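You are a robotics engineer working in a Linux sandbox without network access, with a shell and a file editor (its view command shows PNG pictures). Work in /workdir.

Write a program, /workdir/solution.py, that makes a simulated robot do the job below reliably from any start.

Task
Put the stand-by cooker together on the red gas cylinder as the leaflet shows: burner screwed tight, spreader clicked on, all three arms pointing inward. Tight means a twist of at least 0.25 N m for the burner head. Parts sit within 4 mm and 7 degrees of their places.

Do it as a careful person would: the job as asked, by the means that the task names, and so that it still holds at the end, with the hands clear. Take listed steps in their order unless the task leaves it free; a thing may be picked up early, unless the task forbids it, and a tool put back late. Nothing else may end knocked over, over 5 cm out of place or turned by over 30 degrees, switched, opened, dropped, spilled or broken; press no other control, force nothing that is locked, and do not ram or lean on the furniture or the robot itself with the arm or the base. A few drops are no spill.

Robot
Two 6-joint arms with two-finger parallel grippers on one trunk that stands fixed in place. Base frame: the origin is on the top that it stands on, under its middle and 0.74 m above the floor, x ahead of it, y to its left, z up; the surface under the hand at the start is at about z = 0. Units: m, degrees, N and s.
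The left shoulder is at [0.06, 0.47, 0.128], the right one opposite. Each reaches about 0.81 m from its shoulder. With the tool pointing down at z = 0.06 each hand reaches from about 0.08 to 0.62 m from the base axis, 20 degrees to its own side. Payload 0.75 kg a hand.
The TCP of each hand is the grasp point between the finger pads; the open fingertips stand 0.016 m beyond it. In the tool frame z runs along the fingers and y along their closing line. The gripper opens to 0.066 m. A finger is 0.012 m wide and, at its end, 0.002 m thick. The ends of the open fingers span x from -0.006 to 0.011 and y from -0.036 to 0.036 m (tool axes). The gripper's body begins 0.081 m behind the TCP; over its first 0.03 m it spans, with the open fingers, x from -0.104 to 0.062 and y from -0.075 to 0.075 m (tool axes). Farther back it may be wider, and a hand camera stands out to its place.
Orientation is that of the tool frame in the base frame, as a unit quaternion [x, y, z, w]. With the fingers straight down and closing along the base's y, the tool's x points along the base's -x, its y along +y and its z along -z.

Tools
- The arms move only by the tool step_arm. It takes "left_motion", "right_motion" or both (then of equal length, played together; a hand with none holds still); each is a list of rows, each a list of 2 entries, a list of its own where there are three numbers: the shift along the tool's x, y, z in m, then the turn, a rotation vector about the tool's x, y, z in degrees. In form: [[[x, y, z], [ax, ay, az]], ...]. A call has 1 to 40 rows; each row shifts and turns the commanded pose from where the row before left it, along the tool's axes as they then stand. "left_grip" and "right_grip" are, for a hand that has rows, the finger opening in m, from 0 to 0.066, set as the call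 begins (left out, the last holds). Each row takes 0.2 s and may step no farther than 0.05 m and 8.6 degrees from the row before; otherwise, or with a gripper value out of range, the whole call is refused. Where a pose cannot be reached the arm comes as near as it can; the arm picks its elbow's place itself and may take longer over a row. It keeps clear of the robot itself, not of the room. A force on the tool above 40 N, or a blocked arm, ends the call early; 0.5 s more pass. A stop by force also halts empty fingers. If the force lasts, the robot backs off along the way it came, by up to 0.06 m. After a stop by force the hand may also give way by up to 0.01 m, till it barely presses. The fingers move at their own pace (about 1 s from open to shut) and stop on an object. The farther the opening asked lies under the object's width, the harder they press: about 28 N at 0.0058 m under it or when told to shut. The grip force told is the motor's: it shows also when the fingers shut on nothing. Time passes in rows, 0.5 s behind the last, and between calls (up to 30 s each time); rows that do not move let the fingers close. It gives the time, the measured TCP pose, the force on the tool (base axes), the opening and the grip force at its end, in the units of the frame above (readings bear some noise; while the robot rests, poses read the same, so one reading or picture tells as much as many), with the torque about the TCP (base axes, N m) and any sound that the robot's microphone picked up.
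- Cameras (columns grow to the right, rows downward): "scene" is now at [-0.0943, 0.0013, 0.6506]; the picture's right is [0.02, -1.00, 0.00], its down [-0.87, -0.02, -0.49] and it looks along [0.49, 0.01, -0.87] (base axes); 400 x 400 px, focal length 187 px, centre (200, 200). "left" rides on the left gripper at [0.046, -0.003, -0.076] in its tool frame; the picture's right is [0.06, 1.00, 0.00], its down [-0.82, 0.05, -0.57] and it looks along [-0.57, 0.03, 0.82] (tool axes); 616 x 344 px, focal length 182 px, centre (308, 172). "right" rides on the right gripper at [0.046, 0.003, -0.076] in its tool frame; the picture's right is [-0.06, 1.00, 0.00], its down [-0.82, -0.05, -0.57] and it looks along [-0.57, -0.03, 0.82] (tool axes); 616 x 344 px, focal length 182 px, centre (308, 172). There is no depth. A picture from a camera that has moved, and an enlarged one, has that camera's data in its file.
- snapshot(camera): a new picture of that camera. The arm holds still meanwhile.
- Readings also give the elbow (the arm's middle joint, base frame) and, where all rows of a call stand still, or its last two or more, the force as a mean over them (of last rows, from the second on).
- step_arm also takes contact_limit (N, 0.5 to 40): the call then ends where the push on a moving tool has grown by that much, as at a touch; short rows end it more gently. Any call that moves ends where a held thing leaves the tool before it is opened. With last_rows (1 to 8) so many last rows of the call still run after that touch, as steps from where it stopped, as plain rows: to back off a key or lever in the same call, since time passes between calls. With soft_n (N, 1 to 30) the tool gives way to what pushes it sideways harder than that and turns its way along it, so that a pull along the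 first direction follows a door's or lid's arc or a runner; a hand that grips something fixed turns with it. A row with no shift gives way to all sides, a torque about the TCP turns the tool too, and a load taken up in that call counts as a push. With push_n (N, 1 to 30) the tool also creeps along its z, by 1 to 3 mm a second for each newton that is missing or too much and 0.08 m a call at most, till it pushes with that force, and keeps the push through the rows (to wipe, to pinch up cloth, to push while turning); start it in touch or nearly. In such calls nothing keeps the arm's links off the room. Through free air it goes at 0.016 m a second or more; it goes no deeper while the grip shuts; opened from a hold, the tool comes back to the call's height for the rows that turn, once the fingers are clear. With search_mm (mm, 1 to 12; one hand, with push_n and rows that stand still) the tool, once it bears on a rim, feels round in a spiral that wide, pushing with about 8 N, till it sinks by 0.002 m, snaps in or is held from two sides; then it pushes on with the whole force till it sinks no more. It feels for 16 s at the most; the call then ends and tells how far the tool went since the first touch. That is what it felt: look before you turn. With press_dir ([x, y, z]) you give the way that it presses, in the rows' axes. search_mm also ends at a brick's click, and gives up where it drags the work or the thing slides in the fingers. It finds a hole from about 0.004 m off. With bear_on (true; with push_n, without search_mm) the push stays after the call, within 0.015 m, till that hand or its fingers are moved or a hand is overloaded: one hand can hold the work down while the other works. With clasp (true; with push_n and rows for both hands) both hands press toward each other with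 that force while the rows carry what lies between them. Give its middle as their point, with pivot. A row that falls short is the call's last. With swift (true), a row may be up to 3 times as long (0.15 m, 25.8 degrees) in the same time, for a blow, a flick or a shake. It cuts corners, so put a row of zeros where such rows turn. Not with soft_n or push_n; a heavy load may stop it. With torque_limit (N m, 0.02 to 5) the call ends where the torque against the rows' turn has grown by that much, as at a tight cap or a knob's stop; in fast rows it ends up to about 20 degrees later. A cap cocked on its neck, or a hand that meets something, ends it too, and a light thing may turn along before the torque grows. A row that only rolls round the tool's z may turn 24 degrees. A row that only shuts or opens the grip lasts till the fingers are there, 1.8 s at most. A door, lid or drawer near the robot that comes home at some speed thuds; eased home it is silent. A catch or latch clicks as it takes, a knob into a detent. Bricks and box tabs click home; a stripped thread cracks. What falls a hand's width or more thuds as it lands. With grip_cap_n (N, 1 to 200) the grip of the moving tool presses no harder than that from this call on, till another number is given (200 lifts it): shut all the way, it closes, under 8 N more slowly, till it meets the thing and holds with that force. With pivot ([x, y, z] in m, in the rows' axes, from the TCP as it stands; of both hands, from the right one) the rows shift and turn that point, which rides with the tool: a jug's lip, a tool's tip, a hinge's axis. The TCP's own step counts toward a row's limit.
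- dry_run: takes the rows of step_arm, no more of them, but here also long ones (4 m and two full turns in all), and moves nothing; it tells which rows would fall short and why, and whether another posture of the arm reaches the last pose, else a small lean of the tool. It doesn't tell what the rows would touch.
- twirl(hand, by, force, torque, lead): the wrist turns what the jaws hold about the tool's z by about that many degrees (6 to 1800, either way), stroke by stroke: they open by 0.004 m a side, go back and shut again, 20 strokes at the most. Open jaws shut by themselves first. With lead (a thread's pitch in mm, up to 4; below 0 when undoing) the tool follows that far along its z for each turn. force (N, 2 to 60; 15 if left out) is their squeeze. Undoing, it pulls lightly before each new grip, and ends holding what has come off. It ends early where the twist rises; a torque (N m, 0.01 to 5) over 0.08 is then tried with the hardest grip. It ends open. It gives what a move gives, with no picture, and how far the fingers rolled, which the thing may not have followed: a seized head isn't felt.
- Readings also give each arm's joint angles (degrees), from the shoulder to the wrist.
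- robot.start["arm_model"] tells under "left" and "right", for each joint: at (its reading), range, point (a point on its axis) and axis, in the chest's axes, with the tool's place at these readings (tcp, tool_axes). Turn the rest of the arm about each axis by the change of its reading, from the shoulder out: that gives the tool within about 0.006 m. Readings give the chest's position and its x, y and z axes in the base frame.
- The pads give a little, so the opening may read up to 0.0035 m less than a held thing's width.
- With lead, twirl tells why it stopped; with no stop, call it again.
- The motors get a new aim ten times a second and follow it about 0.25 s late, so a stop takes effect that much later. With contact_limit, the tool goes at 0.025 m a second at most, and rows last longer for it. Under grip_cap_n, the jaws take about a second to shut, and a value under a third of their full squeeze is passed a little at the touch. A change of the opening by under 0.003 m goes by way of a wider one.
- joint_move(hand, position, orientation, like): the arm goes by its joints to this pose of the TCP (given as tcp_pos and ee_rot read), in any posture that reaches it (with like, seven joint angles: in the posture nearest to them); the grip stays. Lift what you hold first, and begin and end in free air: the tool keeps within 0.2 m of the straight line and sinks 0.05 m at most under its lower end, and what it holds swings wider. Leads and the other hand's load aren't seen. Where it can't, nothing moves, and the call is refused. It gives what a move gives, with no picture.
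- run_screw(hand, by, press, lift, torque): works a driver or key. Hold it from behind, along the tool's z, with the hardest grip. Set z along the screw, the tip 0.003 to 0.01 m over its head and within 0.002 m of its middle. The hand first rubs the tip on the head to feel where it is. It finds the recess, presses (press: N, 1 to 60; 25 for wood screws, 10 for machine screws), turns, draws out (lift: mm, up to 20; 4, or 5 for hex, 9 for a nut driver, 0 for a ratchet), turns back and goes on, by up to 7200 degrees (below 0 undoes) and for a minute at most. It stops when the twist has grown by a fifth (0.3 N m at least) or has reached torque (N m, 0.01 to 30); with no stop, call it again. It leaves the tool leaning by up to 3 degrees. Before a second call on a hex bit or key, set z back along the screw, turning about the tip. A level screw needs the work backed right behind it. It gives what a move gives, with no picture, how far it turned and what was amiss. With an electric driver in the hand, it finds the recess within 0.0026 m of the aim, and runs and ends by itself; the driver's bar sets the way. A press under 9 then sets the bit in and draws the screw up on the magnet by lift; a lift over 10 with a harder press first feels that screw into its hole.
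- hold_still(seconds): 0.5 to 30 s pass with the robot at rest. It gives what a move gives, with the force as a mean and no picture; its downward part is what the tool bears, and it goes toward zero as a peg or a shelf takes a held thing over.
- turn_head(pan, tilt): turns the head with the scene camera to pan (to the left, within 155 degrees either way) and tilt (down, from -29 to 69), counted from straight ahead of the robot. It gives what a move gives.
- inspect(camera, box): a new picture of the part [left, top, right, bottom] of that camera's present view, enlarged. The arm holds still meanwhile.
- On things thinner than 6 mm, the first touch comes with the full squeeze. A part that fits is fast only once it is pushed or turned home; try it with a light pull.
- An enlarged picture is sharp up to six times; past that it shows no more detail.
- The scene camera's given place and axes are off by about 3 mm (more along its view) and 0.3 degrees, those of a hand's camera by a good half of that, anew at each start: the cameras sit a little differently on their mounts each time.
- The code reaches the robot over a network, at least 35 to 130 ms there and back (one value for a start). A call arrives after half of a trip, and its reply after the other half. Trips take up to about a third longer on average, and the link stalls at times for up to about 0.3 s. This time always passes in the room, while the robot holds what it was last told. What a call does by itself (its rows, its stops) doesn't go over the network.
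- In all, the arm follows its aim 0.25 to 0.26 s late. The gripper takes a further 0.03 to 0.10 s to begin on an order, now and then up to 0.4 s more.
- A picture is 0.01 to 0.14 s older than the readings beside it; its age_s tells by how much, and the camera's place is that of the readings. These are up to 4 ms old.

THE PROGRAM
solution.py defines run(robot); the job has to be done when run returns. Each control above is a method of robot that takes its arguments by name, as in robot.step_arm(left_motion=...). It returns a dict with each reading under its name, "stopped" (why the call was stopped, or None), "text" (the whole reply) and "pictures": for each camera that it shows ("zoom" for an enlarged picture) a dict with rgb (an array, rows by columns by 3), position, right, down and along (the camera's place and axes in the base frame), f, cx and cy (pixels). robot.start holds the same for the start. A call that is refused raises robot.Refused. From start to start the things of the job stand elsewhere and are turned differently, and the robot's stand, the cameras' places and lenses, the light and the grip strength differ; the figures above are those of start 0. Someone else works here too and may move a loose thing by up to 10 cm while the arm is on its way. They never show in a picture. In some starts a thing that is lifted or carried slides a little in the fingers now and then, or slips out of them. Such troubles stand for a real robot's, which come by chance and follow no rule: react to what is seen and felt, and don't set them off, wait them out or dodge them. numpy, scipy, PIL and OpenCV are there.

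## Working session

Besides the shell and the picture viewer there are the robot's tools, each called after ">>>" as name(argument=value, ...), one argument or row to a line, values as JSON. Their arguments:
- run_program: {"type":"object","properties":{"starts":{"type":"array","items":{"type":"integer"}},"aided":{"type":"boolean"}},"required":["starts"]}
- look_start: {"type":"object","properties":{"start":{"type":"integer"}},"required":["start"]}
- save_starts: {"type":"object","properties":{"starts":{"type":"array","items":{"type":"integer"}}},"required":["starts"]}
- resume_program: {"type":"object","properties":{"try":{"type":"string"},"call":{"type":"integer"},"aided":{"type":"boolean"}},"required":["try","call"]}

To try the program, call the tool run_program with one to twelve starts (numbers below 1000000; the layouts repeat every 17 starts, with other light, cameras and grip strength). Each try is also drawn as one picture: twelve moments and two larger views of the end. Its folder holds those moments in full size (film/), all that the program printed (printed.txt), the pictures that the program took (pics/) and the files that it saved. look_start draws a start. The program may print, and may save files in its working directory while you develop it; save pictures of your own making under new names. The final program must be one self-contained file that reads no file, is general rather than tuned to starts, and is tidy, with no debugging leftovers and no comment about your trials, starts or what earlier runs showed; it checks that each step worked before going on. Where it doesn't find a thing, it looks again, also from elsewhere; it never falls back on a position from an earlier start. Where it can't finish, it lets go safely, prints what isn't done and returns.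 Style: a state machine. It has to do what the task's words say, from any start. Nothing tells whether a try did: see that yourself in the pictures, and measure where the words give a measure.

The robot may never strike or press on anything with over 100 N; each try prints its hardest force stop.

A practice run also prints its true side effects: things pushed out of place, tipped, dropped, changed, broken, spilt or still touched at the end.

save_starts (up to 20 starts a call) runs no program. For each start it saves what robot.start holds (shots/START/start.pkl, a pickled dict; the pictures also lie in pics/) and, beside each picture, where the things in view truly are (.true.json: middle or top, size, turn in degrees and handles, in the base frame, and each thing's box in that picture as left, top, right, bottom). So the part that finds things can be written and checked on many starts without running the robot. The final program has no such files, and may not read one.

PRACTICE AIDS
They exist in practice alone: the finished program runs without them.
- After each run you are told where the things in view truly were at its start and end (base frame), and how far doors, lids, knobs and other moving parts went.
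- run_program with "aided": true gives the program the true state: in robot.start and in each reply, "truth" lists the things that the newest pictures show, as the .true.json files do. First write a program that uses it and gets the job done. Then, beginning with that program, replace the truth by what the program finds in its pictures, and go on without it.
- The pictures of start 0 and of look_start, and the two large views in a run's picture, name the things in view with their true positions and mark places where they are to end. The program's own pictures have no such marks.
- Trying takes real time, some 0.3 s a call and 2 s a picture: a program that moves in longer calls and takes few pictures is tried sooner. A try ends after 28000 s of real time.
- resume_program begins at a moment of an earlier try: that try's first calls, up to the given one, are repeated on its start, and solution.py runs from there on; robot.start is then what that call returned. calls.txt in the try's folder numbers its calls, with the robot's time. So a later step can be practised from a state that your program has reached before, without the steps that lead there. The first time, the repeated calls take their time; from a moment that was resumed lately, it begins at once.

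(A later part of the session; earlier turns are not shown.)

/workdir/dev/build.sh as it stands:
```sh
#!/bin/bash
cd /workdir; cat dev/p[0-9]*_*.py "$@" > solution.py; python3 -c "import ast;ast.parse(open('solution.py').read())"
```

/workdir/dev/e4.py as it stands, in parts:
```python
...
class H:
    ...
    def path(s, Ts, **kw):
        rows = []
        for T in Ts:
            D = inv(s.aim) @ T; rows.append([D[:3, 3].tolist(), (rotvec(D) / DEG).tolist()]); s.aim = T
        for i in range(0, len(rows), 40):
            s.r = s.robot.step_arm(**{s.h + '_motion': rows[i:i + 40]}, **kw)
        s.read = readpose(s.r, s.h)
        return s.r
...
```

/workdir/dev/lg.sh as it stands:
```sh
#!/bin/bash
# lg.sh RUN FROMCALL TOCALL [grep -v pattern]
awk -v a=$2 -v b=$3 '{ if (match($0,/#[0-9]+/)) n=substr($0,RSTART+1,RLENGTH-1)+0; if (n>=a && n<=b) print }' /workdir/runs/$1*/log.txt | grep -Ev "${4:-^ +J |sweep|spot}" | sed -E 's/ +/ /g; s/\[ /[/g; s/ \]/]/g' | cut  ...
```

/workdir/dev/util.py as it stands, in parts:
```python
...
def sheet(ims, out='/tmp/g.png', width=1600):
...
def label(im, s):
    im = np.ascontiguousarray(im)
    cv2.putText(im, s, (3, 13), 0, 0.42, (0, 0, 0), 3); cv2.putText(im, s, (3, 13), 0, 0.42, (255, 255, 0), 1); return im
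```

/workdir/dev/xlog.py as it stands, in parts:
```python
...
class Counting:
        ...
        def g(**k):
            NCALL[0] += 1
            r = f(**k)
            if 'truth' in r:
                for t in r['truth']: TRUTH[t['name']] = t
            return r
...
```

View /workdir/runs/028_start15/film.png

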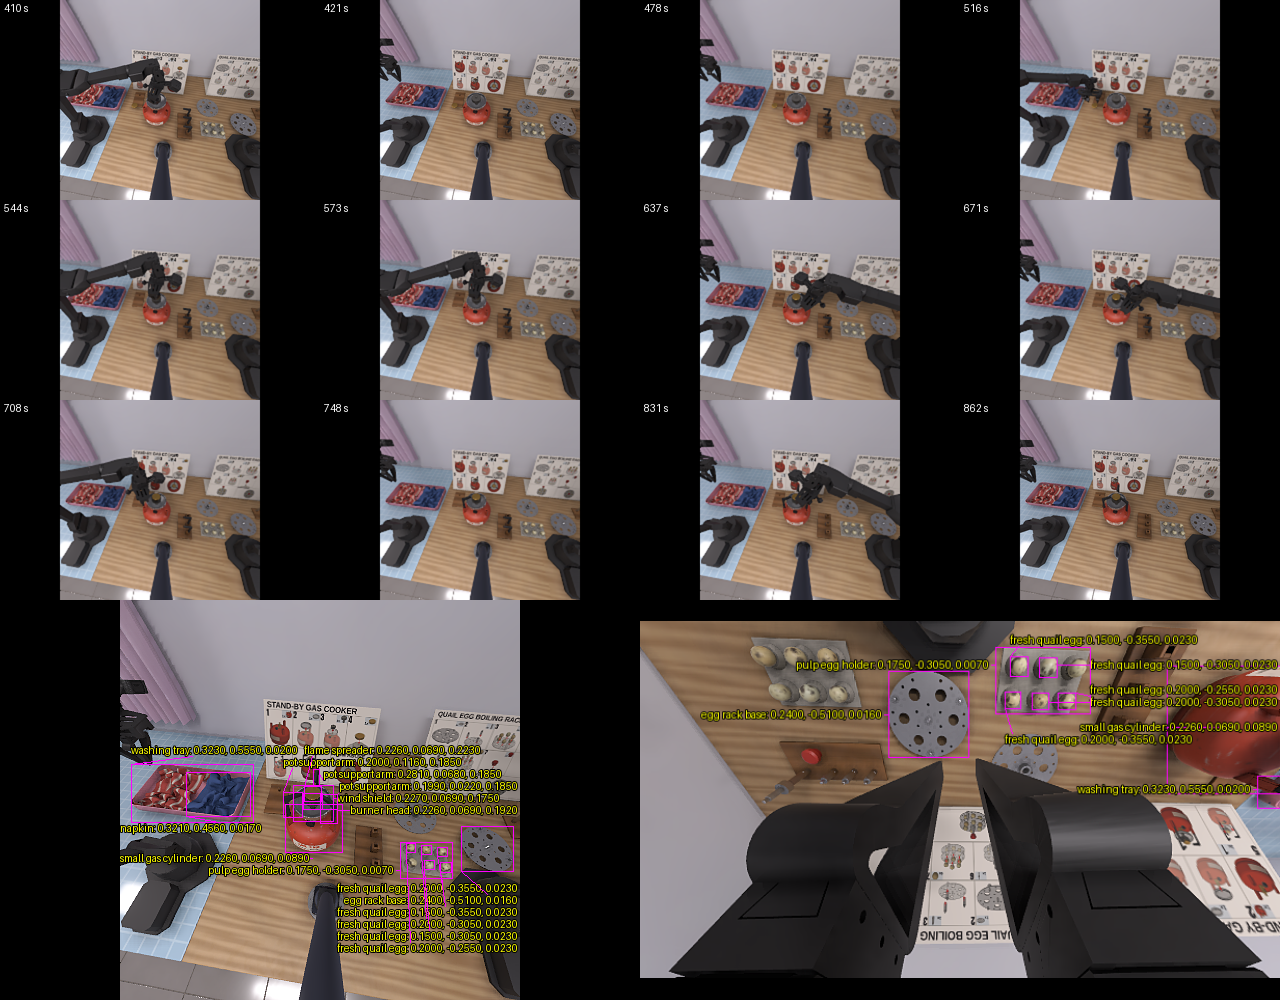

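```bash
cd /workdir; W=200 dev/lg.sh 028 0 400 '^ +J |sweep|spot|#[0-9]+ [lr] step' | head -150
```

```text
== survey #2 t=412 real=0
 #3 r join0 t=413 p=[198. -457.2 329.7] F=[0.3 -0.6 2.1] tw=-0.00 r=4.3 w=65.9 
 #5 l join0 t=416 p=[228.2 68.1 264.1] F=[0.8 -0.3 2.4] tw=-0.02 r=-25.7 w=66.2 
== calibrate #14 t=420 real=36
 orient 0.68 [-1.5 -5.4 -1.7 0.2 -0.9 -4.7] v001
 orient 0.65 [0.9 0.6 0.3 0.2 0.2 -0.] v002
 orient 0.68 [1.4 0.6 0.9 0. -0. 0.1] v003
 orient 0.69 [1. 0.7 0.2 0. -0.5 -0.5] v004
 calibrated right 1.5 [-0.4 -0.3 0.5 0.9 -0.3 -5.3 0.2 0.1 -0.2 3. 3.6 -0.1] mount [1.7 0.4 -2. -0. 0.1 0.]
 orient 0.5 [-4.4 -7.1 -7. -2.5 -0.6 0.1] v005
 orient 0.53 [2.1 1.2 0.1 0.4 -0.3 0.3] v006
 orient 0.58 [3.4 -0.7 -1.1 -0. -0.5 0.1] v007
 orient 0.6 [2.2 -1.1 -0.6 0.1 -0.8 0.2] v008
 calibrated left 2.0 [-0.8 -0.8 0.1 2.6 0.1 -0.4 0.5 -0.3 -1.3 4.1 7. 0.2] mount [-4. 0.5 0.1 0.1 -0.1 -0.1]
== choose #31 t=498 real=94
== pick #31 t=498 real=94 left flame spreader grasp[-0. 0. 18.5 0. 180. 0.] place[0. 0. 0. -0. -0. -90.]
 sight flame spreader [281.8 251.1 10.1 -0.1 -0.8 0.] moved [0. -3.8 6.1] v009
 refine ['flame sp 0.91 [0.1 0.2 -0.3 -0. 0. 0.]'] v010
 refine ['flame sp 0.88 [0.1 0. 0.1 -0.1 0.2 -0.]'] v011
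 gauge 0.88 [-0.4 0. -0.2 0. 0.4 0.] -> [-0.3 -0. -0.4 0. 0.7 0.] v012
== carry #41 t=527 real=112
 sight cylinder [229.2 74.2 2.7 -0.4 0. -0.9] moved [-0. -1.4 2.7] v013
 gauge 0.86 [-0.3 -0. -0.4 0. 0.7 0.] -> [-0.2 0.2 -0.3 0.1 0.6 0.] v014
== mate #45 t=535 real=120 left flame spreader grasp[-0. 0. 18.5 0. 180. 0.] place[0. 0. 0. -0. -0. -90.]
 refine ['flame sp 0.83 [-0. -0. 0. -0.1 -0.1 -0.]', 'cylinder 0.72 [-0.4 0.3 -0.5 0.1 -0.1 -0.1]'] v015
 LOOK [-0.7 -0.5 232.3] tilt [-0.4 -0.2 -0.1]
 refine ['flame sp 0.87 [-0.1 0. 0.1 -0.1 -0.1 -0.]', 'cylinder 0.73 [0.1 0.2 0. 0.1 0. 0.1]'] v016
 LOOK [-1. -0.8 226.] tilt [-1.1 0.2 -0.]
 refine ['flame sp 0.86 [-0. 0. 0. -0.1 -0.1 -0.]', 'cylinder 0.72 [0.3 0.1 0.1 0.1 -0. -0.1]'] v017
 LOOK [-1. -0.7 225.7] tilt [-1.3 0.3 -0.1]
 refine ['flame sp 0.86 [0.1 -0. -0. -0.1 -0. -0.]', 'cylinder 0.73 [-0.1 0.2 -0. 0. -0. -0.]'] v018
 LOOK [-0.5 -0.3 226.] tilt [-1.3 -0. -0.1]
 refine ['flame sp 0.87 [0. -0. -0. -0.1 -0.1 -0.]', 'cylinder 0.77 [0.2 -0. -0.1 0. 0. 0.]'] v019
 LOOK [1.3 0.3 222.3] tilt [-1.4 -0.1 -0.1]
 gauge 0.85 [-0. 0.2 -0.4 0.5 0.2 -0.] -> [-0.1 0.3 -0.4 0.5 0.2 -0.] v020
 refine ['flame sp 0.87 [-0. 0. -0. -0.1 -0. -0.]', 'cylinder 0.75 [-0.2 0.1 -0.3 0. -0. 0.]'] v021
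 LOOK [0.6 0.8 232.1] tilt [-0. -0.1 -0.2]
 refine ['flame sp 0.87 [-0. 0. -0. -0.1 -0. -0.]', 'cylinder 0.76 [0.1 -0. 0.5 0. -0. 0.]'] v022
 LOOK [-0.5 -0.3 225.4] tilt [-0.9 1.3 -0.2]
 refine ['flame sp 0.88 [-0. 0. -0.1 -0.1 -0. -0.]', 'cylinder 0.77 [0. 0.3 -0.1 -0. 0. 0.1]'] v023
 LOOK [1.5 0.4 222.1] tilt [-1. 1.3 -0.3]
 gauge 0.85 [0. 0.3 -0.3 0.7 0.1 -0.] -> [-0.1 0.3 -0.2 0.7 0.1 -0.] v024
 refine ['flame sp 0.85 [0. -0. -0. -0.1 -0. -0.]', 'cylinder 0.75 [-0. -0.1 -0.3 0.1 0. -0.]'] v025
 LOOK [-1. 0.6 232.] tilt [-0. -0.2 0.3]
 refine ['flame sp 0.85 [0. 0. 0. -0.1 -0. -0.]', 'cylinder 0.75 [-0. -0.1 -0. -0. 0. 0.]'] v026
 LOOK [0.3 -0.3 226.5] tilt [-0.3 0. 0.2]
 refine ['flame sp 0.89 [-0. -0. 0. -0. -0.1 -0.]', 'cylinder 0.76 [-0. -0.2 0. -0. -0. 0.1]'] v027
 LOOK [0.5 -0. 218.9] tilt [-0.8 1.2 0.2]
== click #101 t=593 real=179
== release #102 t=596 real=183
== check #104 t=600 real=186
 sight cylinder [228.4 75.4 2. 0.1 0. -0.9] moved [-0.6 0.4 -0.1] v028
 fathom 0.92 [-0.2 0.1 216.5 -0.2 -0.1 0.] v029
== choose #106 t=600 real=189
== pick #106 t=600 real=191 right pot support arm grasp[0. 0. 72. 0. 160. 0.] place[-37.5 -65. 0. 0. 0. 60.]
 #107 l join0 t=605 p=[235.2 76.2 286.6] F=[-3.2 8.5 -6.2] tw=-0.06 r=-22.4 w=56.3 
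 sight arm holder [180.3 -131.9 1.4 0.3 -0.5 91.] moved [-0.2 -0.6 1.4] v030
 refine ['arm hold 0.89 [0.2 0.2 0.1 0.1 -0.4 0.2]'] v031
 refine ['arm hold 0.90 [-0.5 0.2 0.3 0. -0.1 -0.]'] v032
 gauge 0.78 [-0.4 -0. -2.2 -0. 0.2 -0.] -> [-0.8 -0.1 -1.3 0.3 0.4 -0.] v033
== carry #118 t=626 real=210
 sight cylinder [229.9 77.8 -0.2 0.7 -0.1 -0.8] moved [1.4 2.4 -2.2] v034
 gauge 0.89 [-0.8 -0.1 -1.3 0.3 0.4 -0.] -> [-0.9 -0.1 -1.5 0.2 0.3 -0.] v035
== mate #122 t=634 real=219 right pot support arm grasp[0. 0. 72. 0. 160. 0.] place[-37.5 -65. 0. 0. 0. 60.]
 refine ['pot supp 0.91 [-0.2 0.1 -0. 0. 0. 0.]', 'cylinder 0.80 [-0.1 -0.6 0.7 -0.1 0.1 0.1]'] v036
 LOOK [-0.8 1.3 165.3] tilt [0.1 0.2 0.]
 refine ['pot supp 0.84 [-0.3 0.2 -0.1 0.2 0. -0.]', 'cylinder 0.83 [-0.4 -0.1 0.2 -0. 0. 0.]'] v037
 LOOK [-0.7 0.3 158.9] tilt [0.2 0.5 -0.3]
 refine ['pot supp 0.90 [-0.5 0.1 -0. 0.1 0. -0.]', 'cylinder 0.83 [0. 0.2 0.1 0. 0. 0.1]'] v038
 LOOK [-0.7 0.7 159.7] tilt [0.4 0.1 -0.3]
 refine ['pot supp 0.82 [0.2 0. 0.2 0. 0.1 0.]', 'cylinder 0.82 [-0.2 -0.3 0.2 -0. 0. 0.]'] v039
 LOOK [0. -0.3 161.1] tilt [0.7 -0.2 -0.3]
 refine ['pot supp 0.82 [-0.1 0. -0. 0. 0. 0.]', 'cylinder 0.83 [0.2 -0.1 -0. -0. -0. -0.]'] v040
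 LOOK [0.6 0.4 151.8] tilt [0.5 0.5 -0.3]
== lower #152 t=666 real=247
 refine ['pot supp 0.81 [-0. -0. 0. 0. 0. 0.1]', 'cylinder 0.81 [0.1 -0.5 -0.1 -0.1 -0. -0.]'] v041
 LOOK [0.1 -0.2 143.4] tilt [0. 0.2 0.1]
 refine ['pot supp 0.81 [-0. 0.1 -0. 0. 0. -0.]', 'cylinder 0.82 [-0.1 -0. -0.2 -0. -0. 0.]'] v042
 LOOK [0.1 0.4 135.2] tilt [0.1 0. 0.]
== release #158 t=671 real=254
== check #160 t=676 real=256
 sight cylinder [229.7 77.3 0.6 0.5 -0.1 -0.8] moved [0.4 0.9 0.1] v043
 fathom 0.8 [0.3 0.3 128.4 0.2 0.8 0.2] v044
== choose #162 t=676 real=260
== pick #162 t=676 real=261 left pot support arm grasp[0. 0. 60. 0. 180. 0.] place[-37.5 65. 0. 0. 0. -60.]
 sight cylinder [230.1 76.1 2.3 -0. -0.1 -1.] moved [0.4 -1.2 1.7] v045
 refine ['cylinder 0.81 [-0.3 -0.4 -0.4 -0.3 0.2 0.1]'] v046
 refine ['cylinder 0.82 [-0.1 0.2 0.4 0. 0.1 0.]'] v047
 gauge 0.84 [0.5 0. -0.5 -0. -0.4 0.] -> [0. 0.3 -0.8 0.6 0.2 -0.1] v048
== carry #173 t=702 real=278
 sight cylinder [229.4 74.8 1.8 -0. 0.1 -0.6] moved [-0.2 -1. -0.5] v049
 gauge 0.8 [0. 0.3 -0.8 0.6 0.2 -0.1] -> [-0.3 0.2 -0.6 0.4 0.4 -0.] v050
== mate #177 t=711 real=288 left pot support arm grasp[0. 0. 60. 0. 180. 0.] place[-37.5 65. 0. 0. 0. -60.]
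 refine ['pot supp 0.79 [-0.3 -0.1 0. 0. 0.1 0.]', 'cylinder 0.86 [-0.1 0.1 0.6 -0. -0. -0.]'] v051
 LOOK [-0.1 -0.3 166.3] tilt [-0.1 0.2 0.1]
 refine ['pot supp 0.73 [-0.5 -0.1 0.1 0.1 0.1 -0.]', 'cylinder 0.86 [-0.1 -0.2 0.5 -0. -0. -0.]'] v052
 LOOK [-1.1 0.8 161.3] tilt [0. 1.3 0.2]
 refine ['pot supp 0.80 [-0.1 0.1 0.1 0.1 0.1 0.]', 'cylinder 0.88 [0.1 0.5 0.2 0. -0. 0.]'] v053
 LOOK [-0.2 0.1 161.1] tilt [0. 1.2 0.]
 refine ['pot supp 0.68 [-0.1 0.1 0. 0. 0. 0.]', 'cylinder 0.86 [0.4 -0.4 0.2 -0.1 -0. 0.]'] v054
 LOOK [0.2 0.2 154.6] tilt [0.1 2.1 0.1]
== lower #196 t=730 real=305
 refine ['pot supp 0.67 [-0. -0.2 0. -0.1 -0. 0.]', 'cylinder 0.87 [0. 0.1 0.1 -0. -0. -0.]'] v055
 LOOK [0.4 0.1 146.6] tilt [-0.2 -0.1 0.2]
 refine ['pot supp 0.69 [0. -0. -0. -0. -0. 0.]', 'cylinder 0.87 [-0.1 -0.1 -0.5 0. 0.1 -0.]'] v056
 LOOK [0.3 0.1 137.8] tilt [0.1 -0.3 -0.1]
 refine ['pot supp 0.70 [0. -0. 0. -0. -0. -0.]', 'cylinder 0.88 [0. -0. -0.4 0. 0. 0.]'] v057
 LOOK [0.1 -0.6 134.5] tilt [-0.1 0.1 -0.1]
== release #205 t=737 real=316
== check #207 t=741 real=318
 sight cylinder [229.2 75.3 1. 0.3 -0. -0.8] moved [-0.4 0.5 -1.4] v058
 fathom 0.84 [0.3 -0.2 128.6 -0.1 1. -0.2] v059
== choose #209 t=741 real=322
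== pick #209 t=741 real=323 right pot support arm grasp[0. 0. 72. 107.3 107.3 -33.8] place[75. 0. 0. 0. 0. 180.]
 sight arm holder [179. -130.9 0.6 0.7 -0.6 91.4] moved [-0.8 1.3 -1.2] v060
 refine ['arm hold 0.86 [-0.4 0.7 0.3 0. -0.2 -0.2]'] v061
 refine ['arm hold 0.81 [-0.4 0.3 0.2 0.1 -0.1 -0.1]'] v062
 refine ['arm hold 0.84 [0.2 -0.4 -0.3 0.1 -0. -0.1]'] v063
 gauge 0.83 [0.3 0. 1.6 -0. 0.5 -0.] -> [-0.4 0.1 1.7 -0.8 -0.1 0.6] v064
== carry #223 t=769 real=342
 sight cylinder [229.2 75.8 0.2 0.5 -0.1 -0.9] moved [-0. 0.5 -0.8] v065
 gauge 0.9 [-0.4 0.1 1.7 -0.8 -0.1 0.6] -> [-0.9 -0.1 2.1 -0.9 0.9 0.6] v066
== mate #227 t=778 real=352 right pot support arm grasp[0. 0. 72. 107.3 107.3 -33.8] place[75. 0. 0. 0. 0. 180.]
 refine ['pot supp 0.86 [-0. -0.1 -0. 0.1 -0. 0.]', 'cylinder 0.86 [-0.3 -0.4 0.3 -0. 0. -0.1]'] v067
 LOOK [-1.1 0.8 160.8] tilt [0.8 -0.2 0.1]
 refine ['pot supp 0.86 [-0.1 0.4 -0.2 0.1 0.1 0.]', 'cylinder 0.84 [-0.2 -0.2 0. -0. -0. -0.1]'] v068
 LOOK [0.3 1.1 156.3] tilt [1.6 0.2 1.4]
 refine ['pot supp 0.88 [-0.2 -0.1 0.1 0.1 0.2 0.]', 'cylinder 0.87 [-0.2 0. -0.1 -0.1 0. -0.1]'] v069
 LOOK [-0.2 0. 159.8] tilt [1. 0.9 2.1]
 refine ['pot supp 0.92 [-0.1 -0.1 0.1 0.1 0.1 0.]', 'cylinder 0.86 [0.3 -0.1 -0.1 -0. 0. -0.]'] v070
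 LOOK [-0.3 0.5 152.1] tilt [1.9 0.8 2.2]
== lower #247 t=799 real=373
 refine ['pot supp 0.92 [-0. -0.1 0. 0.1 0. 0.]', 'cylinder 0.86 [-0.1 -0.2 0.3 -0. -0. -0.]'] v071
 LOOK [-0.2 0.1 142.6] tilt [0.3 -0.3 0.3]
 refine ['pot supp 0.97 [-0.1 -0.1 0. 0.1 0. 0.]', 'cylinder 0.90 [-0.1 -0.5 -0. -0. 0. -0.]'] v072
 LOOK [-0. 0.1 132.7] tilt [0.3 0. 0.6]
== release #253 t=805 real=381
== check #255 t=809 real=384
 sight cylinder [229.6 75.9 -0.5 0.2 -0.4 -1.6] moved [1.1 1.5 -1.2] v073
 fathom 0.8 [-0.1 0.1 128.7 -0.1 0.9 0.3] v074
== choose #257 t=809 real=387
== pick #257 t=809 real=387 right pot support arm grasp[0. 0. 66. 0. 170. 0.] place[-37.5 -65. 0. 0. 0. 60.]
 sight arm holder [181.8 -130.9 2.1 0.2 -0.3 89.7] moved [3.4 0.6 1.2] v075
 refine ['arm hold 0.88 [0.2 0.3 -0.4 0. -0.2 0.1]'] v076
 refine ['arm hold 0.86 [-0.1 -0.3 0.3 0. -0.1 -0.]'] v077
 gauge 0.87 [-1. -0. 0. -0. -0.3 -0.] -> [-1.3 -0.1 0.6 -0.2 -0.5 -0.1] v078
== carry #267 t=827 real=400
 sight cylinder [229.6 77.3 -0.6 0.4 -0.1 -0.6] moved [-0. 1.4 -0.1] v079
 gauge 0.87 [-1.3 -0.1 0.6 -0.2 -0.5 -0.1] -> [-1.2 -0.2 0.9 -0.3 -0.4 0.] v080
== mate #271 t=834 real=409 right pot support arm grasp[0. 0. 66. 0. 170. 0.] place[-37.5 -65. 0. 0. 0. 60.]
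```

```bash
cd /workdir/dev; ./build.sh dev/xlog.py
```

```text
(no output)
```

>>> run_program(
  starts=[0,1,2,4,5,6],
  aided=true,
)

```text
start 0: the program ran to its end; ended at 632 s after 340 calls; force stops 0; side effects: cs arm is still touched; picture: runs/029_start0/film.png
truly, at the start (base frame, m): small gas cylinder middle [0.315, 0.045, 0.089], turned -86.0 degrees; wind shield middle [0.12, 0.14, 0.017], turned 137.0 degrees; pot support arm middle [0.213, -0.154, 0.073], turned -86.0 degrees; pot support arm middle [0.268, -0.151, 0.073], turned -86.0 degrees; pot support arm middle [0.323, -0.147, 0.073], turned -86.0 degrees; burner head middle [0.489, 0.112, 0.032], turned -152.0 degrees; flame spreader middle [0.387, 0.247, 0.014], turned 72.0 degrees; arm holder middle [0.268, -0.155, 0.026], turned -86.0 degrees; fresh quail egg middle [0.3, -0.305, 0.023], turned 139.0 degrees; fresh quail egg middle [0.25, -0.305, 0.023], turned 127.0 degrees; burner board middle [0.427, 0.225, 0.011], turned -84.0 degrees; fresh quail egg middle [0.3, -0.355, 0.023], turned -177.0 degrees; fresh quail egg middle [0.25, -0.355, 0.023], turned 49.0 degrees; pulp egg holder middle [0.275, -0.355, 0.007], turned -90.0 degrees; fresh quail egg middle [0.3, -0.405, 0.023], turned -147.0 degrees; upper egg tier middle [0.445, -0.345, 0.01], turned -90.0 degrees
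truly, at the end (base frame, m): small gas cylinder middle [0.316, 0.047, 0.089], turned -91.0 degrees; wind shield middle [0.317, 0.046, 0.175], turned 29.0 degrees; pot support arm middle [0.19, -0.437, 0.323], turned -91.0 degrees; pot support arm middle [0.176, 0.106, 0.004], turned -20.0 degrees; pot support arm middle [0.293, -0.013, 0.147], turned -111.0 degrees; burner head middle [0.316, 0.047, 0.192], turned 92.0 degrees; flame spreader middle [0.316, 0.047, 0.223], turned 77.0 degrees; fresh quail egg middle [0.25, -0.405, 0.023], turned 5.0 degrees; fresh quail egg middle [0.3, -0.405, 0.023], turned -147.0 degrees; fresh quail egg middle [0.25, -0.355, 0.023], turned 49.0 degrees; fresh quail egg middle [0.3, -0.355, 0.023], turned -177.0 degrees; fresh quail egg middle [0.25, -0.305, 0.023], turned 127.0 degrees; pulp egg holder middle [0.275, -0.355, 0.007], turned -90.0 degrees; fresh quail egg middle [0.3, -0.305, 0.023], turned 139.0 degrees; egg rack base middle [0.34, -0.56, 0.016], turned -90.0 degrees; napkin middle [0.421, 0.406, 0.017], its own corners [[0.494, 0.496, 0.005], [0.331, 0.504, 0.005], [0.328, 0.309, 0.005], [0.52, 0.309, 0.031]], 43% lying open
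check: the pot support arm is not in its place
carry: the cylinder is not where it was
carry: the cylinder is not where it was
Not done: arm 2 in its socket, arm 3 in its socket

start 1: the program ran to its end; ended at 1077 s after 665 calls; force stops 1, the hardest at 40 N; side effects: cs rack tipped; picture: runs/029_start1/film.png
truly, at the start (base frame, m): small gas cylinder middle [0.351, 0.148, 0.089], turned 178.0 degrees; wind shield middle [0.106, 0.267, 0.017], turned -3.0 degrees; pot support arm middle [0.156, -0.04, 0.073], turned -124.0 degrees; pot support arm middle [0.202, -0.07, 0.073], turned -124.0 degrees; pot support arm middle [0.248, -0.101, 0.073], turned -124.0 degrees; burner head middle [0.1, 0.154, 0.032], turned 76.0 degrees; flame spreader middle [0.334, 0.359, 0.01], turned -150.0 degrees; burner board middle [0.371, 0.301, 0.011], turned -91.0 degrees; arm holder middle [0.2, -0.074, 0.026], turned -124.0 degrees; fresh quail egg middle [0.25, -0.205, 0.023], turned 139.0 degrees; fresh quail egg middle [0.2, -0.205, 0.023], turned 127.0 degrees; fresh quail egg middle [0.25, -0.255, 0.023], turned -177.0 degrees; fresh quail egg middle [0.2, -0.255, 0.023], turned 49.0 degrees; stand-by cooker leaflet middle [0.601, 0.213, 0.133], turned -93.0 degrees; napkin middle [0.371, 0.506, 0.017], its own corners [[0.444, 0.596, 0.005], [0.282, 0.603, 0.005], [0.278, 0.408, 0.005], [0.47, 0.409, 0.031]], 43% lying open; pulp egg holder middle [0.225, -0.255, 0.007], turned -90.0 degrees
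truly, at the end (base frame, m): small gas cylinder middle [0.378, 0.178, 0.089], turned 152.0 degrees; wind shield middle [0.377, 0.177, 0.175], turned 158.0 degrees; pot support arm middle [0.432, 0.179, 0.185], turned 2.0 degrees; pot support arm middle [0.352, 0.13, 0.185], turned -118.0 degrees; pot support arm middle [0.349, 0.223, 0.185], turned 122.0 degrees; burner head middle [0.378, 0.178, 0.192], turned -117.0 degrees; flame spreader middle [0.378, 0.178, 0.223], turned -162.0 degrees; egg rack base middle [0.29, -0.46, 0.016], turned -90.0 degrees; fresh quail egg middle [0.2, -0.305, 0.023], turned 5.0 degrees; fresh quail egg middle [0.25, -0.305, 0.023], turned -147.0 degrees; napkin middle [0.371, 0.514, 0.017], its own corners [[0.443, 0.603, 0.005], [0.282, 0.613, 0.005], [0.277, 0.417, 0.005], [0.47, 0.417, 0.032]], 43% lying open; fresh quail egg middle [0.2, -0.255, 0.023], turned 49.0 degrees; fresh quail egg middle [0.25, -0.255, 0.023], turned -177.0 degrees; pulp egg holder middle [0.225, -0.255, 0.007], turned -90.0 degrees; fresh quail egg middle [0.2, -0.205, 0.023], turned 127.0 degrees; washing tray middle [0.373, 0.614, 0.02], turned -90.0 degrees
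screw: the cylinder is not where it was
screw: the cylinder is not where it was
carry: the left hand was stopped: stopped in row 4 (left hand): the force on the tool passed its limit at 40 N (the readings are from after the stop); the commanded pose is now the measured one
The cooker is put together.

start 2: the program ran to its end; ended at 270 s after 142 calls; force stops 0; side effects: cs burner is still touched; picture: runs/029_start2/film.png
truly, at the start (base frame, m): small gas cylinder middle [0.306, 0.08, 0.089], turned -99.0 degrees; wind shield middle [0.072, 0.161, 0.017], turned -173.0 degrees; pot support arm middle [0.298, -0.114, 0.073], turned -105.0 degrees; pot support arm middle [0.351, -0.128, 0.073], turned -105.0 degrees; pot support arm middle [0.404, -0.142, 0.073], turned -105.0 degrees; burner head middle [0.456, 0.311, 0.024], turned -7.0 degrees; flame spreader middle [0.248, 0.279, 0.006], turned 154.0 degrees; arm holder middle [0.35, -0.132, 0.026], turned -105.0 degrees; burner board middle [0.397, 0.249, 0.011], turned -90.0 degrees; fresh quail egg middle [0.25, -0.255, 0.023], turned 139.0 degrees; fresh quail egg middle [0.2, -0.255, 0.023], turned 127.0 degrees; fresh quail egg middle [0.25, -0.305, 0.023], turned -177.0 degrees; fresh quail egg middle [0.2, -0.305, 0.023], turned 49.0 degrees; pulp egg holder middle [0.225, -0.305, 0.007], turned -90.0 degrees; stand-by cooker leaflet middle [0.609, 0.096, 0.133], turned -91.0 degrees; upper egg tier middle [0.395, -0.295, 0.01], turned -90.0 degrees
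truly, at the end (base frame, m): small gas cylinder middle [0.306, 0.08, 0.089], turned -99.0 degrees; wind shield middle [0.307, 0.081, 0.175], turned 138.0 degrees; pot support arm middle [0.298, -0.114, 0.073], turned -105.0 degrees; pot support arm middle [0.351, -0.128, 0.073], turned -105.0 degrees; pot support arm middle [0.404, -0.142, 0.073], turned -105.0 degrees; burner head middle [0.185, 0.456, 0.315], turned -98.0 degrees; flame spreader middle [0.248, 0.279, 0.006], turned 154.0 degrees; fresh quail egg middle [0.2, -0.355, 0.023], turned 5.0 degrees; fresh quail egg middle [0.25, -0.355, 0.023], turned -147.0 degrees; egg rack base middle [0.29, -0.51, 0.016], turned -90.0 degrees; fresh quail egg middle [0.2, -0.305, 0.023], turned 49.0 degrees; fresh quail egg middle [0.25, -0.305, 0.023], turned -177.0 degrees; napkin middle [0.371, 0.46, 0.017], its own corners [[0.443, 0.55, 0.005], [0.281, 0.558, 0.005], [0.278, 0.362, 0.005], [0.472, 0.364, 0.031]], 43% lying open; pulp egg holder middle [0.225, -0.305, 0.007], turned -90.0 degrees; fresh quail egg middle [0.2, -0.255, 0.023], turned 127.0 degrees; fresh quail egg middle [0.25, -0.255, 0.023], turned 139.0 degrees
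carry: the cylinder is not where it was
carry: the cylinder is not where it was
carry: the cylinder is not where it was
Not done: burner head on the stud, burner head screwed tight, flame spreader clicked on, arm 1 in its socket, arm 2 in its socket, arm 3 in its socket

start 4: the program ran to its end; ended at 682 s after 416 calls; force stops 0; side effects: cs arm is still touched; picture: runs/029_start4/film.png
truly, at the start (base frame, m): small gas cylinder middle [0.224, -0.033, 0.089], turned -82.0 degrees; wind shield middle [0.142, 0.211, 0.017], turned 163.0 degrees; pot support arm middle [0.323, -0.196, 0.073], turned -106.0 degrees; pot support arm middle [0.376, -0.212, 0.073], turned -106.0 degrees; pot support arm middle [0.429, -0.227, 0.073], turned -106.0 degrees; burner head middle [0.412, -0.105, 0.032], turned 8.0 degrees; flame spreader middle [0.357, 0.192, 0.014], turned -94.0 degrees; arm holder middle [0.374, -0.216, 0.026], turned -106.0 degrees; fresh quail egg middle [0.25, -0.355, 0.023], turned 139.0 degrees; fresh quail egg middle [0.2, -0.355, 0.023], turned 127.0 degrees; burner board middle [0.396, 0.172, 0.011], turned -75.0 degrees; fresh quail egg middle [0.25, -0.405, 0.023], turned -177.0 degrees; fresh quail egg middle [0.2, -0.405, 0.023], turned 49.0 degrees; pulp egg holder middle [0.225, -0.405, 0.007], turned -90.0 degrees; upper egg tier middle [0.395, -0.395, 0.01], turned -90.0 degrees; fresh quail egg middle [0.25, -0.455, 0.023], turned -147.0 degrees
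truly, at the end (base frame, m): small gas cylinder middle [0.228, -0.051, 0.089], turned -92.0 degrees; wind shield middle [0.228, -0.052, 0.175], turned 31.0 degrees; pot support arm middle [0.321, -0.197, 0.073], turned -107.0 degrees; pot support arm middle [0.221, -0.468, 0.292], turned 175.0 degrees; pot support arm middle [0.427, -0.229, 0.073], turned -107.0 degrees; burner head middle [0.228, -0.051, 0.192], turned 26.0 degrees; flame spreader middle [0.228, -0.051, 0.223], turned -83.0 degrees; fresh quail egg middle [0.2, -0.455, 0.023], turned 5.0 degrees; fresh quail egg middle [0.25, -0.455, 0.023], turned -147.0 degrees; fresh quail egg middle [0.2, -0.405, 0.023], turned 49.0 degrees; fresh quail egg middle [0.25, -0.405, 0.023], turned -177.0 degrees; fresh quail egg middle [0.2, -0.355, 0.023], turned 127.0 degrees; fresh quail egg middle [0.25, -0.355, 0.023], turned 139.0 degrees; pulp egg holder middle [0.225, -0.405, 0.007], turned -90.0 degrees; egg rack base middle [0.29, -0.61, 0.016], turned -90.0 degrees; washing tray middle [0.373, 0.455, 0.02], turned -90.0 degrees
carry: the left hand was stopped: stopped in row 11 (left hand): the held thing left the tool; the commanded pose is now the measured one
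carry: the pot support arm cannot be brought to its place
carry: the pot support arm cannot be brought to its place
carry: the pot support arm cannot be brought to its place
Not done: arm 1 in its socket, arm 2 in its socket, arm 3 in its socket

start 5: the program ran to its end; ended at 593 s after 309 calls; force stops 0; side effects: cs arm is still touched; picture: runs/029_start5/film.png
truly, at the start (base frame, m): small gas cylinder middle [0.304, 0.06, 0.089], turned -89.0 degrees; wind shield middle [0.108, 0.168, 0.017], turned 161.0 degrees; pot support arm middle [0.307, -0.088, 0.073], turned -90.0 degrees; pot support arm middle [0.362, -0.088, 0.073], turned -90.0 degrees; pot support arm middle [0.417, -0.088, 0.073], turned -90.0 degrees; burner head middle [0.485, 0.215, 0.04], turned 89.0 degrees; flame spreader middle [0.456, 0.318, 0.006], turned -88.0 degrees; arm holder middle [0.362, -0.092, 0.026], turned -90.0 degrees; fresh quail egg middle [0.3, -0.255, 0.023], turned 139.0 degrees; fresh quail egg middle [0.25, -0.255, 0.023], turned 127.0 degrees; burner board middle [0.452, 0.246, 0.011], turned -92.0 degrees; fresh quail egg middle [0.3, -0.305, 0.023], turned -177.0 degrees; fresh quail egg middle [0.25, -0.305, 0.023], turned 49.0 degrees; pulp egg holder middle [0.275, -0.305, 0.007], turned -90.0 degrees; fresh quail egg middle [0.3, -0.355, 0.023], turned -147.0 degrees; fresh quail egg middle [0.25, -0.355, 0.023], turned 5.0 degrees
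truly, at the end (base frame, m): small gas cylinder middle [0.302, 0.06, 0.089], turned -90.0 degrees; wind shield middle [0.302, 0.06, 0.175], turned 22.0 degrees; pot support arm middle [0.189, 0.477, 0.319], turned -87.0 degrees; pot support arm middle [0.362, -0.087, 0.073], turned -90.0 degrees; pot support arm middle [0.417, -0.088, 0.073], turned -90.0 degrees; burner head middle [0.302, 0.06, 0.192], turned -43.0 degrees; flame spreader middle [0.302, 0.06, 0.223], turned 174.0 degrees; fresh quail egg middle [0.25, -0.355, 0.023], turned 5.0 degrees; fresh quail egg middle [0.3, -0.355, 0.023], turned -147.0 degrees; fresh quail egg middle [0.25, -0.305, 0.023], turned 49.0 degrees; egg rack base middle [0.34, -0.51, 0.016], turned -90.0 degrees; fresh quail egg middle [0.3, -0.305, 0.023], turned -177.0 degrees; pulp egg holder middle [0.275, -0.305, 0.007], turned -90.0 degrees; fresh quail egg middle [0.25, -0.255, 0.023], turned 127.0 degrees; fresh quail egg middle [0.3, -0.255, 0.023], turned 139.0 degrees; napkin middle [0.421, 0.459, 0.017], its own corners [[0.494, 0.548, 0.005], [0.331, 0.556, 0.005], [0.328, 0.361, 0.005], [0.521, 0.361, 0.031]], 43% lying open
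carry: the cylinder is not where it was
carry: the cylinder is not where it was
carry: the cylinder is not where it was
Not done: arm 1 in its socket, arm 2 in its socket, arm 3 in its socket

start 6: the program ran to its end; ended at 293 s after 161 calls; force stops 0; side effects: cs burner is still touched; picture: runs/029_start6/film.png
truly, at the start (base frame, m): small gas cylinder middle [0.292, -0.039, 0.089], turned -86.0 degrees; wind shield middle [0.154, 0.159, 0.017], turned 157.0 degrees; pot support arm middle [0.307, -0.205, 0.073], turned -93.0 degrees; pot support arm middle [0.362, -0.208, 0.073], turned -93.0 degrees; pot support arm middle [0.417, -0.21, 0.073], turned -93.0 degrees; burner head middle [0.444, -0.009, 0.032], turned 33.0 degrees; flame spreader middle [0.361, 0.142, 0.014], turned -13.0 degrees; burner board middle [0.369, 0.157, 0.011], turned -91.0 degrees; arm holder middle [0.362, -0.212, 0.026], turned -93.0 degrees; fresh quail egg middle [0.25, -0.355, 0.023], turned 139.0 degrees; fresh quail egg middle [0.2, -0.355, 0.023], turned 127.0 degrees; fresh quail egg middle [0.25, -0.405, 0.023], turned -177.0 degrees; stand-by cooker leaflet middle [0.609, -0.02, 0.133], turned -90.0 degrees; fresh quail egg middle [0.2, -0.405, 0.023], turned 49.0 degrees; upper egg tier middle [0.395, -0.395, 0.01], turned -90.0 degrees; pulp egg holder middle [0.225, -0.405, 0.007], turned -90.0 degrees
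truly, at the end (base frame, m): small gas cylinder middle [0.292, -0.039, 0.089], turned -86.0 degrees; wind shield middle [0.293, -0.039, 0.175], turned 79.0 degrees; pot support arm middle [0.307, -0.205, 0.073], turned -93.0 degrees; pot support arm middle [0.362, -0.208, 0.073], turned -93.0 degrees; pot support arm middle [0.417, -0.21, 0.073], turned -93.0 degrees; burner head middle [0.192, 0.459, 0.315], turned 118.0 degrees; flame spreader middle [0.361, 0.142, 0.014], turned -13.0 degrees; fresh quail egg middle [0.2, -0.455, 0.023], turned 5.0 degrees; fresh quail egg middle [0.25, -0.455, 0.023], turned -147.0 degrees; fresh quail egg middle [0.2, -0.405, 0.023], turned 49.0 degrees; fresh quail egg middle [0.25, -0.405, 0.023], turned -177.0 degrees; fresh quail egg middle [0.2, -0.355, 0.023], turned 127.0 degrees; fresh quail egg middle [0.25, -0.355, 0.023], turned 139.0 degrees; pulp egg holder middle [0.225, -0.405, 0.007], turned -90.0 degrees; egg rack base middle [0.29, -0.61, 0.016], turned -90.0 degrees; washing tray middle [0.373, 0.455, 0.02], turned -90.0 degrees
carry: the cylinder is not where it was
carry: the cylinder is not where it was
carry: the cylinder is not where it was
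Not done: burner head on the stud, burner head screwed tight, flame spreader clicked on, arm 1 in its socket, arm 2 in its socket, arm 3 in its socket
```

```bash
cd /workdir/runs; for d in $(ls -d 0* | tail -6); do echo $d; grep -E '^!!|^END' $d/log.txt | cut -c1-250; done
```

```text
029_start0
!! check Setback('the pot support arm is not in its place')
!! carry Lost('the cylinder is not where it was')
!! carry Lost('the cylinder is not where it was')
END ['arm 2 in its socket', 'arm 3 in its socket'] {'arm 2 in its socket': 3} real=655 calls=340
029_start1
!! screw Lost('the cylinder is not where it was')
!! screw Lost('the cylinder is not where it was')
!! carry Setback('the left hand was stopped: stopped in row 4 (left hand): the force on the tool passed its limit at 40 N (the readings are from after the stop); the commanded pose is now the measured one')
END [] {'burner head screwed tight': 2, 'arm 3 in its socket': 1} real=1126 calls=665
029_start2
!! carry Lost('the cylinder is not where it was')
!! carry Lost('the cylinder is not where it was')
!! carry Lost('the cylinder is not where it was')
END ['burner head on the stud', 'burner head screwed tight', 'flame spreader clicked on', 'arm 1 in its socket', 'arm 2 in its socket', 'arm 3 in its socket'] {'burner head on the stud': 3} real=332 calls=142
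029_start4
!! carry Setback('the left hand was stopped: stopped in row 11 (left hand): the held thing left the tool; the commanded pose is now the measured one')
!! carry Setback('the pot support arm cannot be brought to its place')
!! carry Setback('the pot support arm cannot be brought to its place')
!! carry Setback('the pot support arm cannot be brought to its place')
END ['arm 1 in its socket', 'arm 2 in its socket', 'arm 3 in its socket'] {'flame spreader clicked on': 1, 'arm 1 in its socket': 3} real=707 calls=416
029_start5
!! carry Lost('the cylinder is not where it was')
!! carry Lost('the cylinder is not where it was')
!! carry Lost('the cylinder is not where it was')
END ['arm 1 in its socket', 'arm 2 in its socket', 'arm 3 in its socket'] {'arm 1 in its socket': 3} real=634 calls=309
029_start6
!! carry Lost('the cylinder is not where it was')
!! carry Lost('the cylinder is not where it was')
!! carry Lost('the cylinder is not where it was')
END ['burner head on the stud', 'burner head screwed tight', 'flame spreader clicked on', 'arm 1 in its socket', 'arm 2 in its socket', 'arm 3 in its socket'] {'burner head on the stud': 3} real=381 calls=161
```

```bash
cd /workdir; for s in 2 6 5 0; do echo "--- $s"; grep -B4 -m2 -E '^!! carry' runs/029_start$s/log.txt | grep -v ' J ' | sed -E 's/ +/ /g' | cut -c1-200; done
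```

```text
--- 2
 #116 l step23 t=218 p=[296.5 83.7 251.3] F=[-0.4 -0.1 1.5] tw=-0.06 r=80.5 w=50.8 
 sweep 1x1083 0.0s []
 sight cylinder [301.4 83.6 0.7 -0. 0.6 -8.9] moved [0. 0. 0.] v029
!! carry Lost('the cylinder is not where it was')
--
 #128 l step20 t=241 p=[302.4 89.7 249.3] F=[-4.8 4.7 -2.9] tw=-0.04 r=-77.1 w=50.8 
 sweep 1x1083 0.0s []
 sight cylinder [303.1 78.2 -0. -1.6 0.1 -10.8] moved [0. 0. 0.] v030
!! carry Lost('the cylinder is not where it was')
--- 6
 #115 l step15 t=202 p=[288.6 -29.8 249.5] F=[ 4.3 -10.8 1.8] tw=0.04 r=30.6 w=51.0 
 sweep 1x1083 0.8s [(0.29, [300.0, -42.0, -6.0]), (0.17, [301.0, -39.0, 5.0]), (0.15, [308.0, -41.0, 0.0])]
 sight cylinder [290. -30.7 0. 0.6 0.6 3.9] moved [0. 0. 0.] v034
!! carry Lost('the cylinder is not where it was')
--
 #145 l step21 t=258 p=[291.3 -31.6 251. ] F=[-5.7 8.5 -4.4] tw=-0.01 r=-44.9 w=50.9 
 sweep 1x1083 0.9s [(0.22, [288.0, -51.0, 5.0]), (0.22, [300.0, -50.0, -0.0]), (0.18, [281.0, -53.0, -3.0])]
 sight cylinder [291.9 -35.8 0. -0.2 0.4 3.7] moved [0. 0. 0.] v035
!! carry Lost('the cylinder is not where it was')
--- 5
 #277 l step33 t=506 p=[255.6 127.2 256.9] F=[ 8.6 -7.4 1. ] tw=0.06 r=-110.2 w=9.0 
 sweep 1x1083 0.0s []
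 sight cylinder [289.7 61.7 0.9 0.2 1. -0.2] moved [0. 0. 0.] v067
!! carry Lost('the cylinder is not where it was')
--
 #288 l step27 t=536 p=[254.8 127.6 257.5] F=[-5.9 4.9 -3.2] tw=0.02 r=-110.1 w=9.0 
 sweep 1x1083 0.0s []
 sight cylinder [291.9 61.9 0. 0.1 0.7 0.3] moved [0. 0. 0.] v068
!! carry Lost('the cylinder is not where it was')
--- 0
 #326 r step23 t=597 p=[395.6 46.7 258.9] F=[-5.3 -5.1 -2.7] tw=0.04 r=-53.2 w=9.0 
 sweep 1x1083 0.0s []
 sight cylinder [319.4 45.6 0. -0.1 0.8 -0.5] moved [0. 0. 0.] v093
!! carry Lost('the cylinder is not where it was')
--
 #338 r step22 t=626 p=[390.6 45.8 256.8] F=[-7.6 -8.4 -4.1] tw=0.02 r=-52.9 w=9.0 
 sweep 1x1083 0.0s []
 sight cylinder [319.3 45.6 0. -0.1 0.8 -0.6] moved [0. 0. 0.] v094
!! carry Lost('the cylinder is not where it was')
```

```bash
cd /workdir; cat dev/util.py | head -40; cat > dev/pm.py <<'E'
# pm.py width run:id ... -> /tmp/g.png   (overlay jpgs from several runs)
import sys,glob
sys.path.insert(0,'/workdir/dev')
from util import *
w=int(sys.argv[1]); ims=[]
for a in sys.argv[2:]:
    r,ids=a.split(':'); run=sorted(glob.glob(f'/workdir/runs/{r}'))[0]
    for x in ids.split(','):
        lo,_,hi=x.partition('-')
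        for k in range(int(lo),int(hi or lo)+1):
            for f in glob.glob(f'{run}/v{k:03d}_*.jpg'):
                im=np.array(Image.open(f)); ims.append(label(cv2.resize(im,(w,int(w*im.shape[0]/im.shape[1])),interpolation=cv2.INTER_AREA),r[-7:]+' '+f.split('/')[-1][:-4]))
sheet(ims,'/tmp/g.png',1620)
E
ls runs/029_start2/pics | tail -5; ls runs/029_start2 | head -5; python3 dev/pm.py 530 029_start6:34,35 029_start2:28,29 029_start5:66,67
```

```text
import json, numpy as np, cv2, glob, pickle
from PIL import Image
np.set_printoptions(precision=4, suppress=True, linewidth=170)
def load(path):
    path = path[:-4] if path.endswith('.png') else path
    d = json.load(open(path + '.json'))
    p = {k: (np.array(v, float) if isinstance(v, list) else v) for k, v in d.items()}
    p['rgb'] = np.array(Image.open(path + '.png').convert('RGB'))
    return p
def grid(path, box, k, out='/tmp/g.png', step=10):
    im = np.array(Image.open(path).convert('RGB'))
    x0, y0, x1, y1 = box
    c = cv2.resize(im[y0:y1, x0:x1], None, fx=k, fy=k, interpolation=cv2.INTER_CUBIC)
    c = np.clip((c / 255.) ** 0.75 * 255, 0, 255).astype(np.uint8)
    for x in range(x0 - x0 % step + step, x1, step):
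        cv2.line(c, ((x - x0) * k, 0), ((x - x0) * k, 6), (0, 255, 255), 1)
        if x % (2 * step) == 0: cv2.putText(c, str(x), ((x - x0) * k - 10, 18), 0, 0.35, (0, 255, 255))
    for y in range(y0 - y0 % step + step, y1, step):
        cv2.line(c, (0, (y - y0) * k), (6, (y - y0) * k), (0, 255, 255), 1)
        if y % (2 * step) == 0: cv2.putText(c, str(y), (8, (y - y0) * k + 4), 0, 0.35, (0, 255, 255))
    if out: Image.fromarray(c).save(out)
    return c
def draw(view, bodies, others=(), k=2, crop=True, pad=25, size=None):
    im = view.rgb
    pts = []
    for i, b in enumerate(bodies):
        rows = view.outline(b, list(others) + list(bodies))
        pts.append(view.marks(b.world, rows)[0])
    allp = np.vstack(pts); allp = allp[view.holds(allp, 0)]
    x0, y0, x1, y1 = 0, 0, im.shape[1], im.shape[0]
    if crop and len(allp):
        x0, y0 = np.maximum(allp.min(0) - pad, 0).astype(int); x1, y1 = np.minimum(allp.max(0) + pad, view.size).astype(int)
    if size: k = min(size[0] / (x1 - x0), size[1] / (y1 - y0))
    c = cv2.resize(im[y0:y1, x0:x1], (int((x1 - x0) * k), int((y1 - y0) * k)), interpolation=cv2.INTER_CUBIC)
    c = np.clip((c / 255.) ** 0.8 * 255, 0, 255).astype(np.uint8)
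    for i, P in enumerate(pts):
        for p in P:
            q = (p - [x0, y0]) * k - 0.5
            if np.abs(q).max() < 1e4: cv2.circle(c, (int(q[0] * 16), int(q[1] * 16)), 14, [(0, 255, 0), (0, 255, 255), (255, 0, 255), (255, 255, 0)][i % 4], -1, cv2.LINE_AA, 4)
    return c
163_zoom.png
164_zoom.json
164_zoom.png
167_zoom.json
167_zoom.png
calls.txt
film
film.png
log.txt
pics
```

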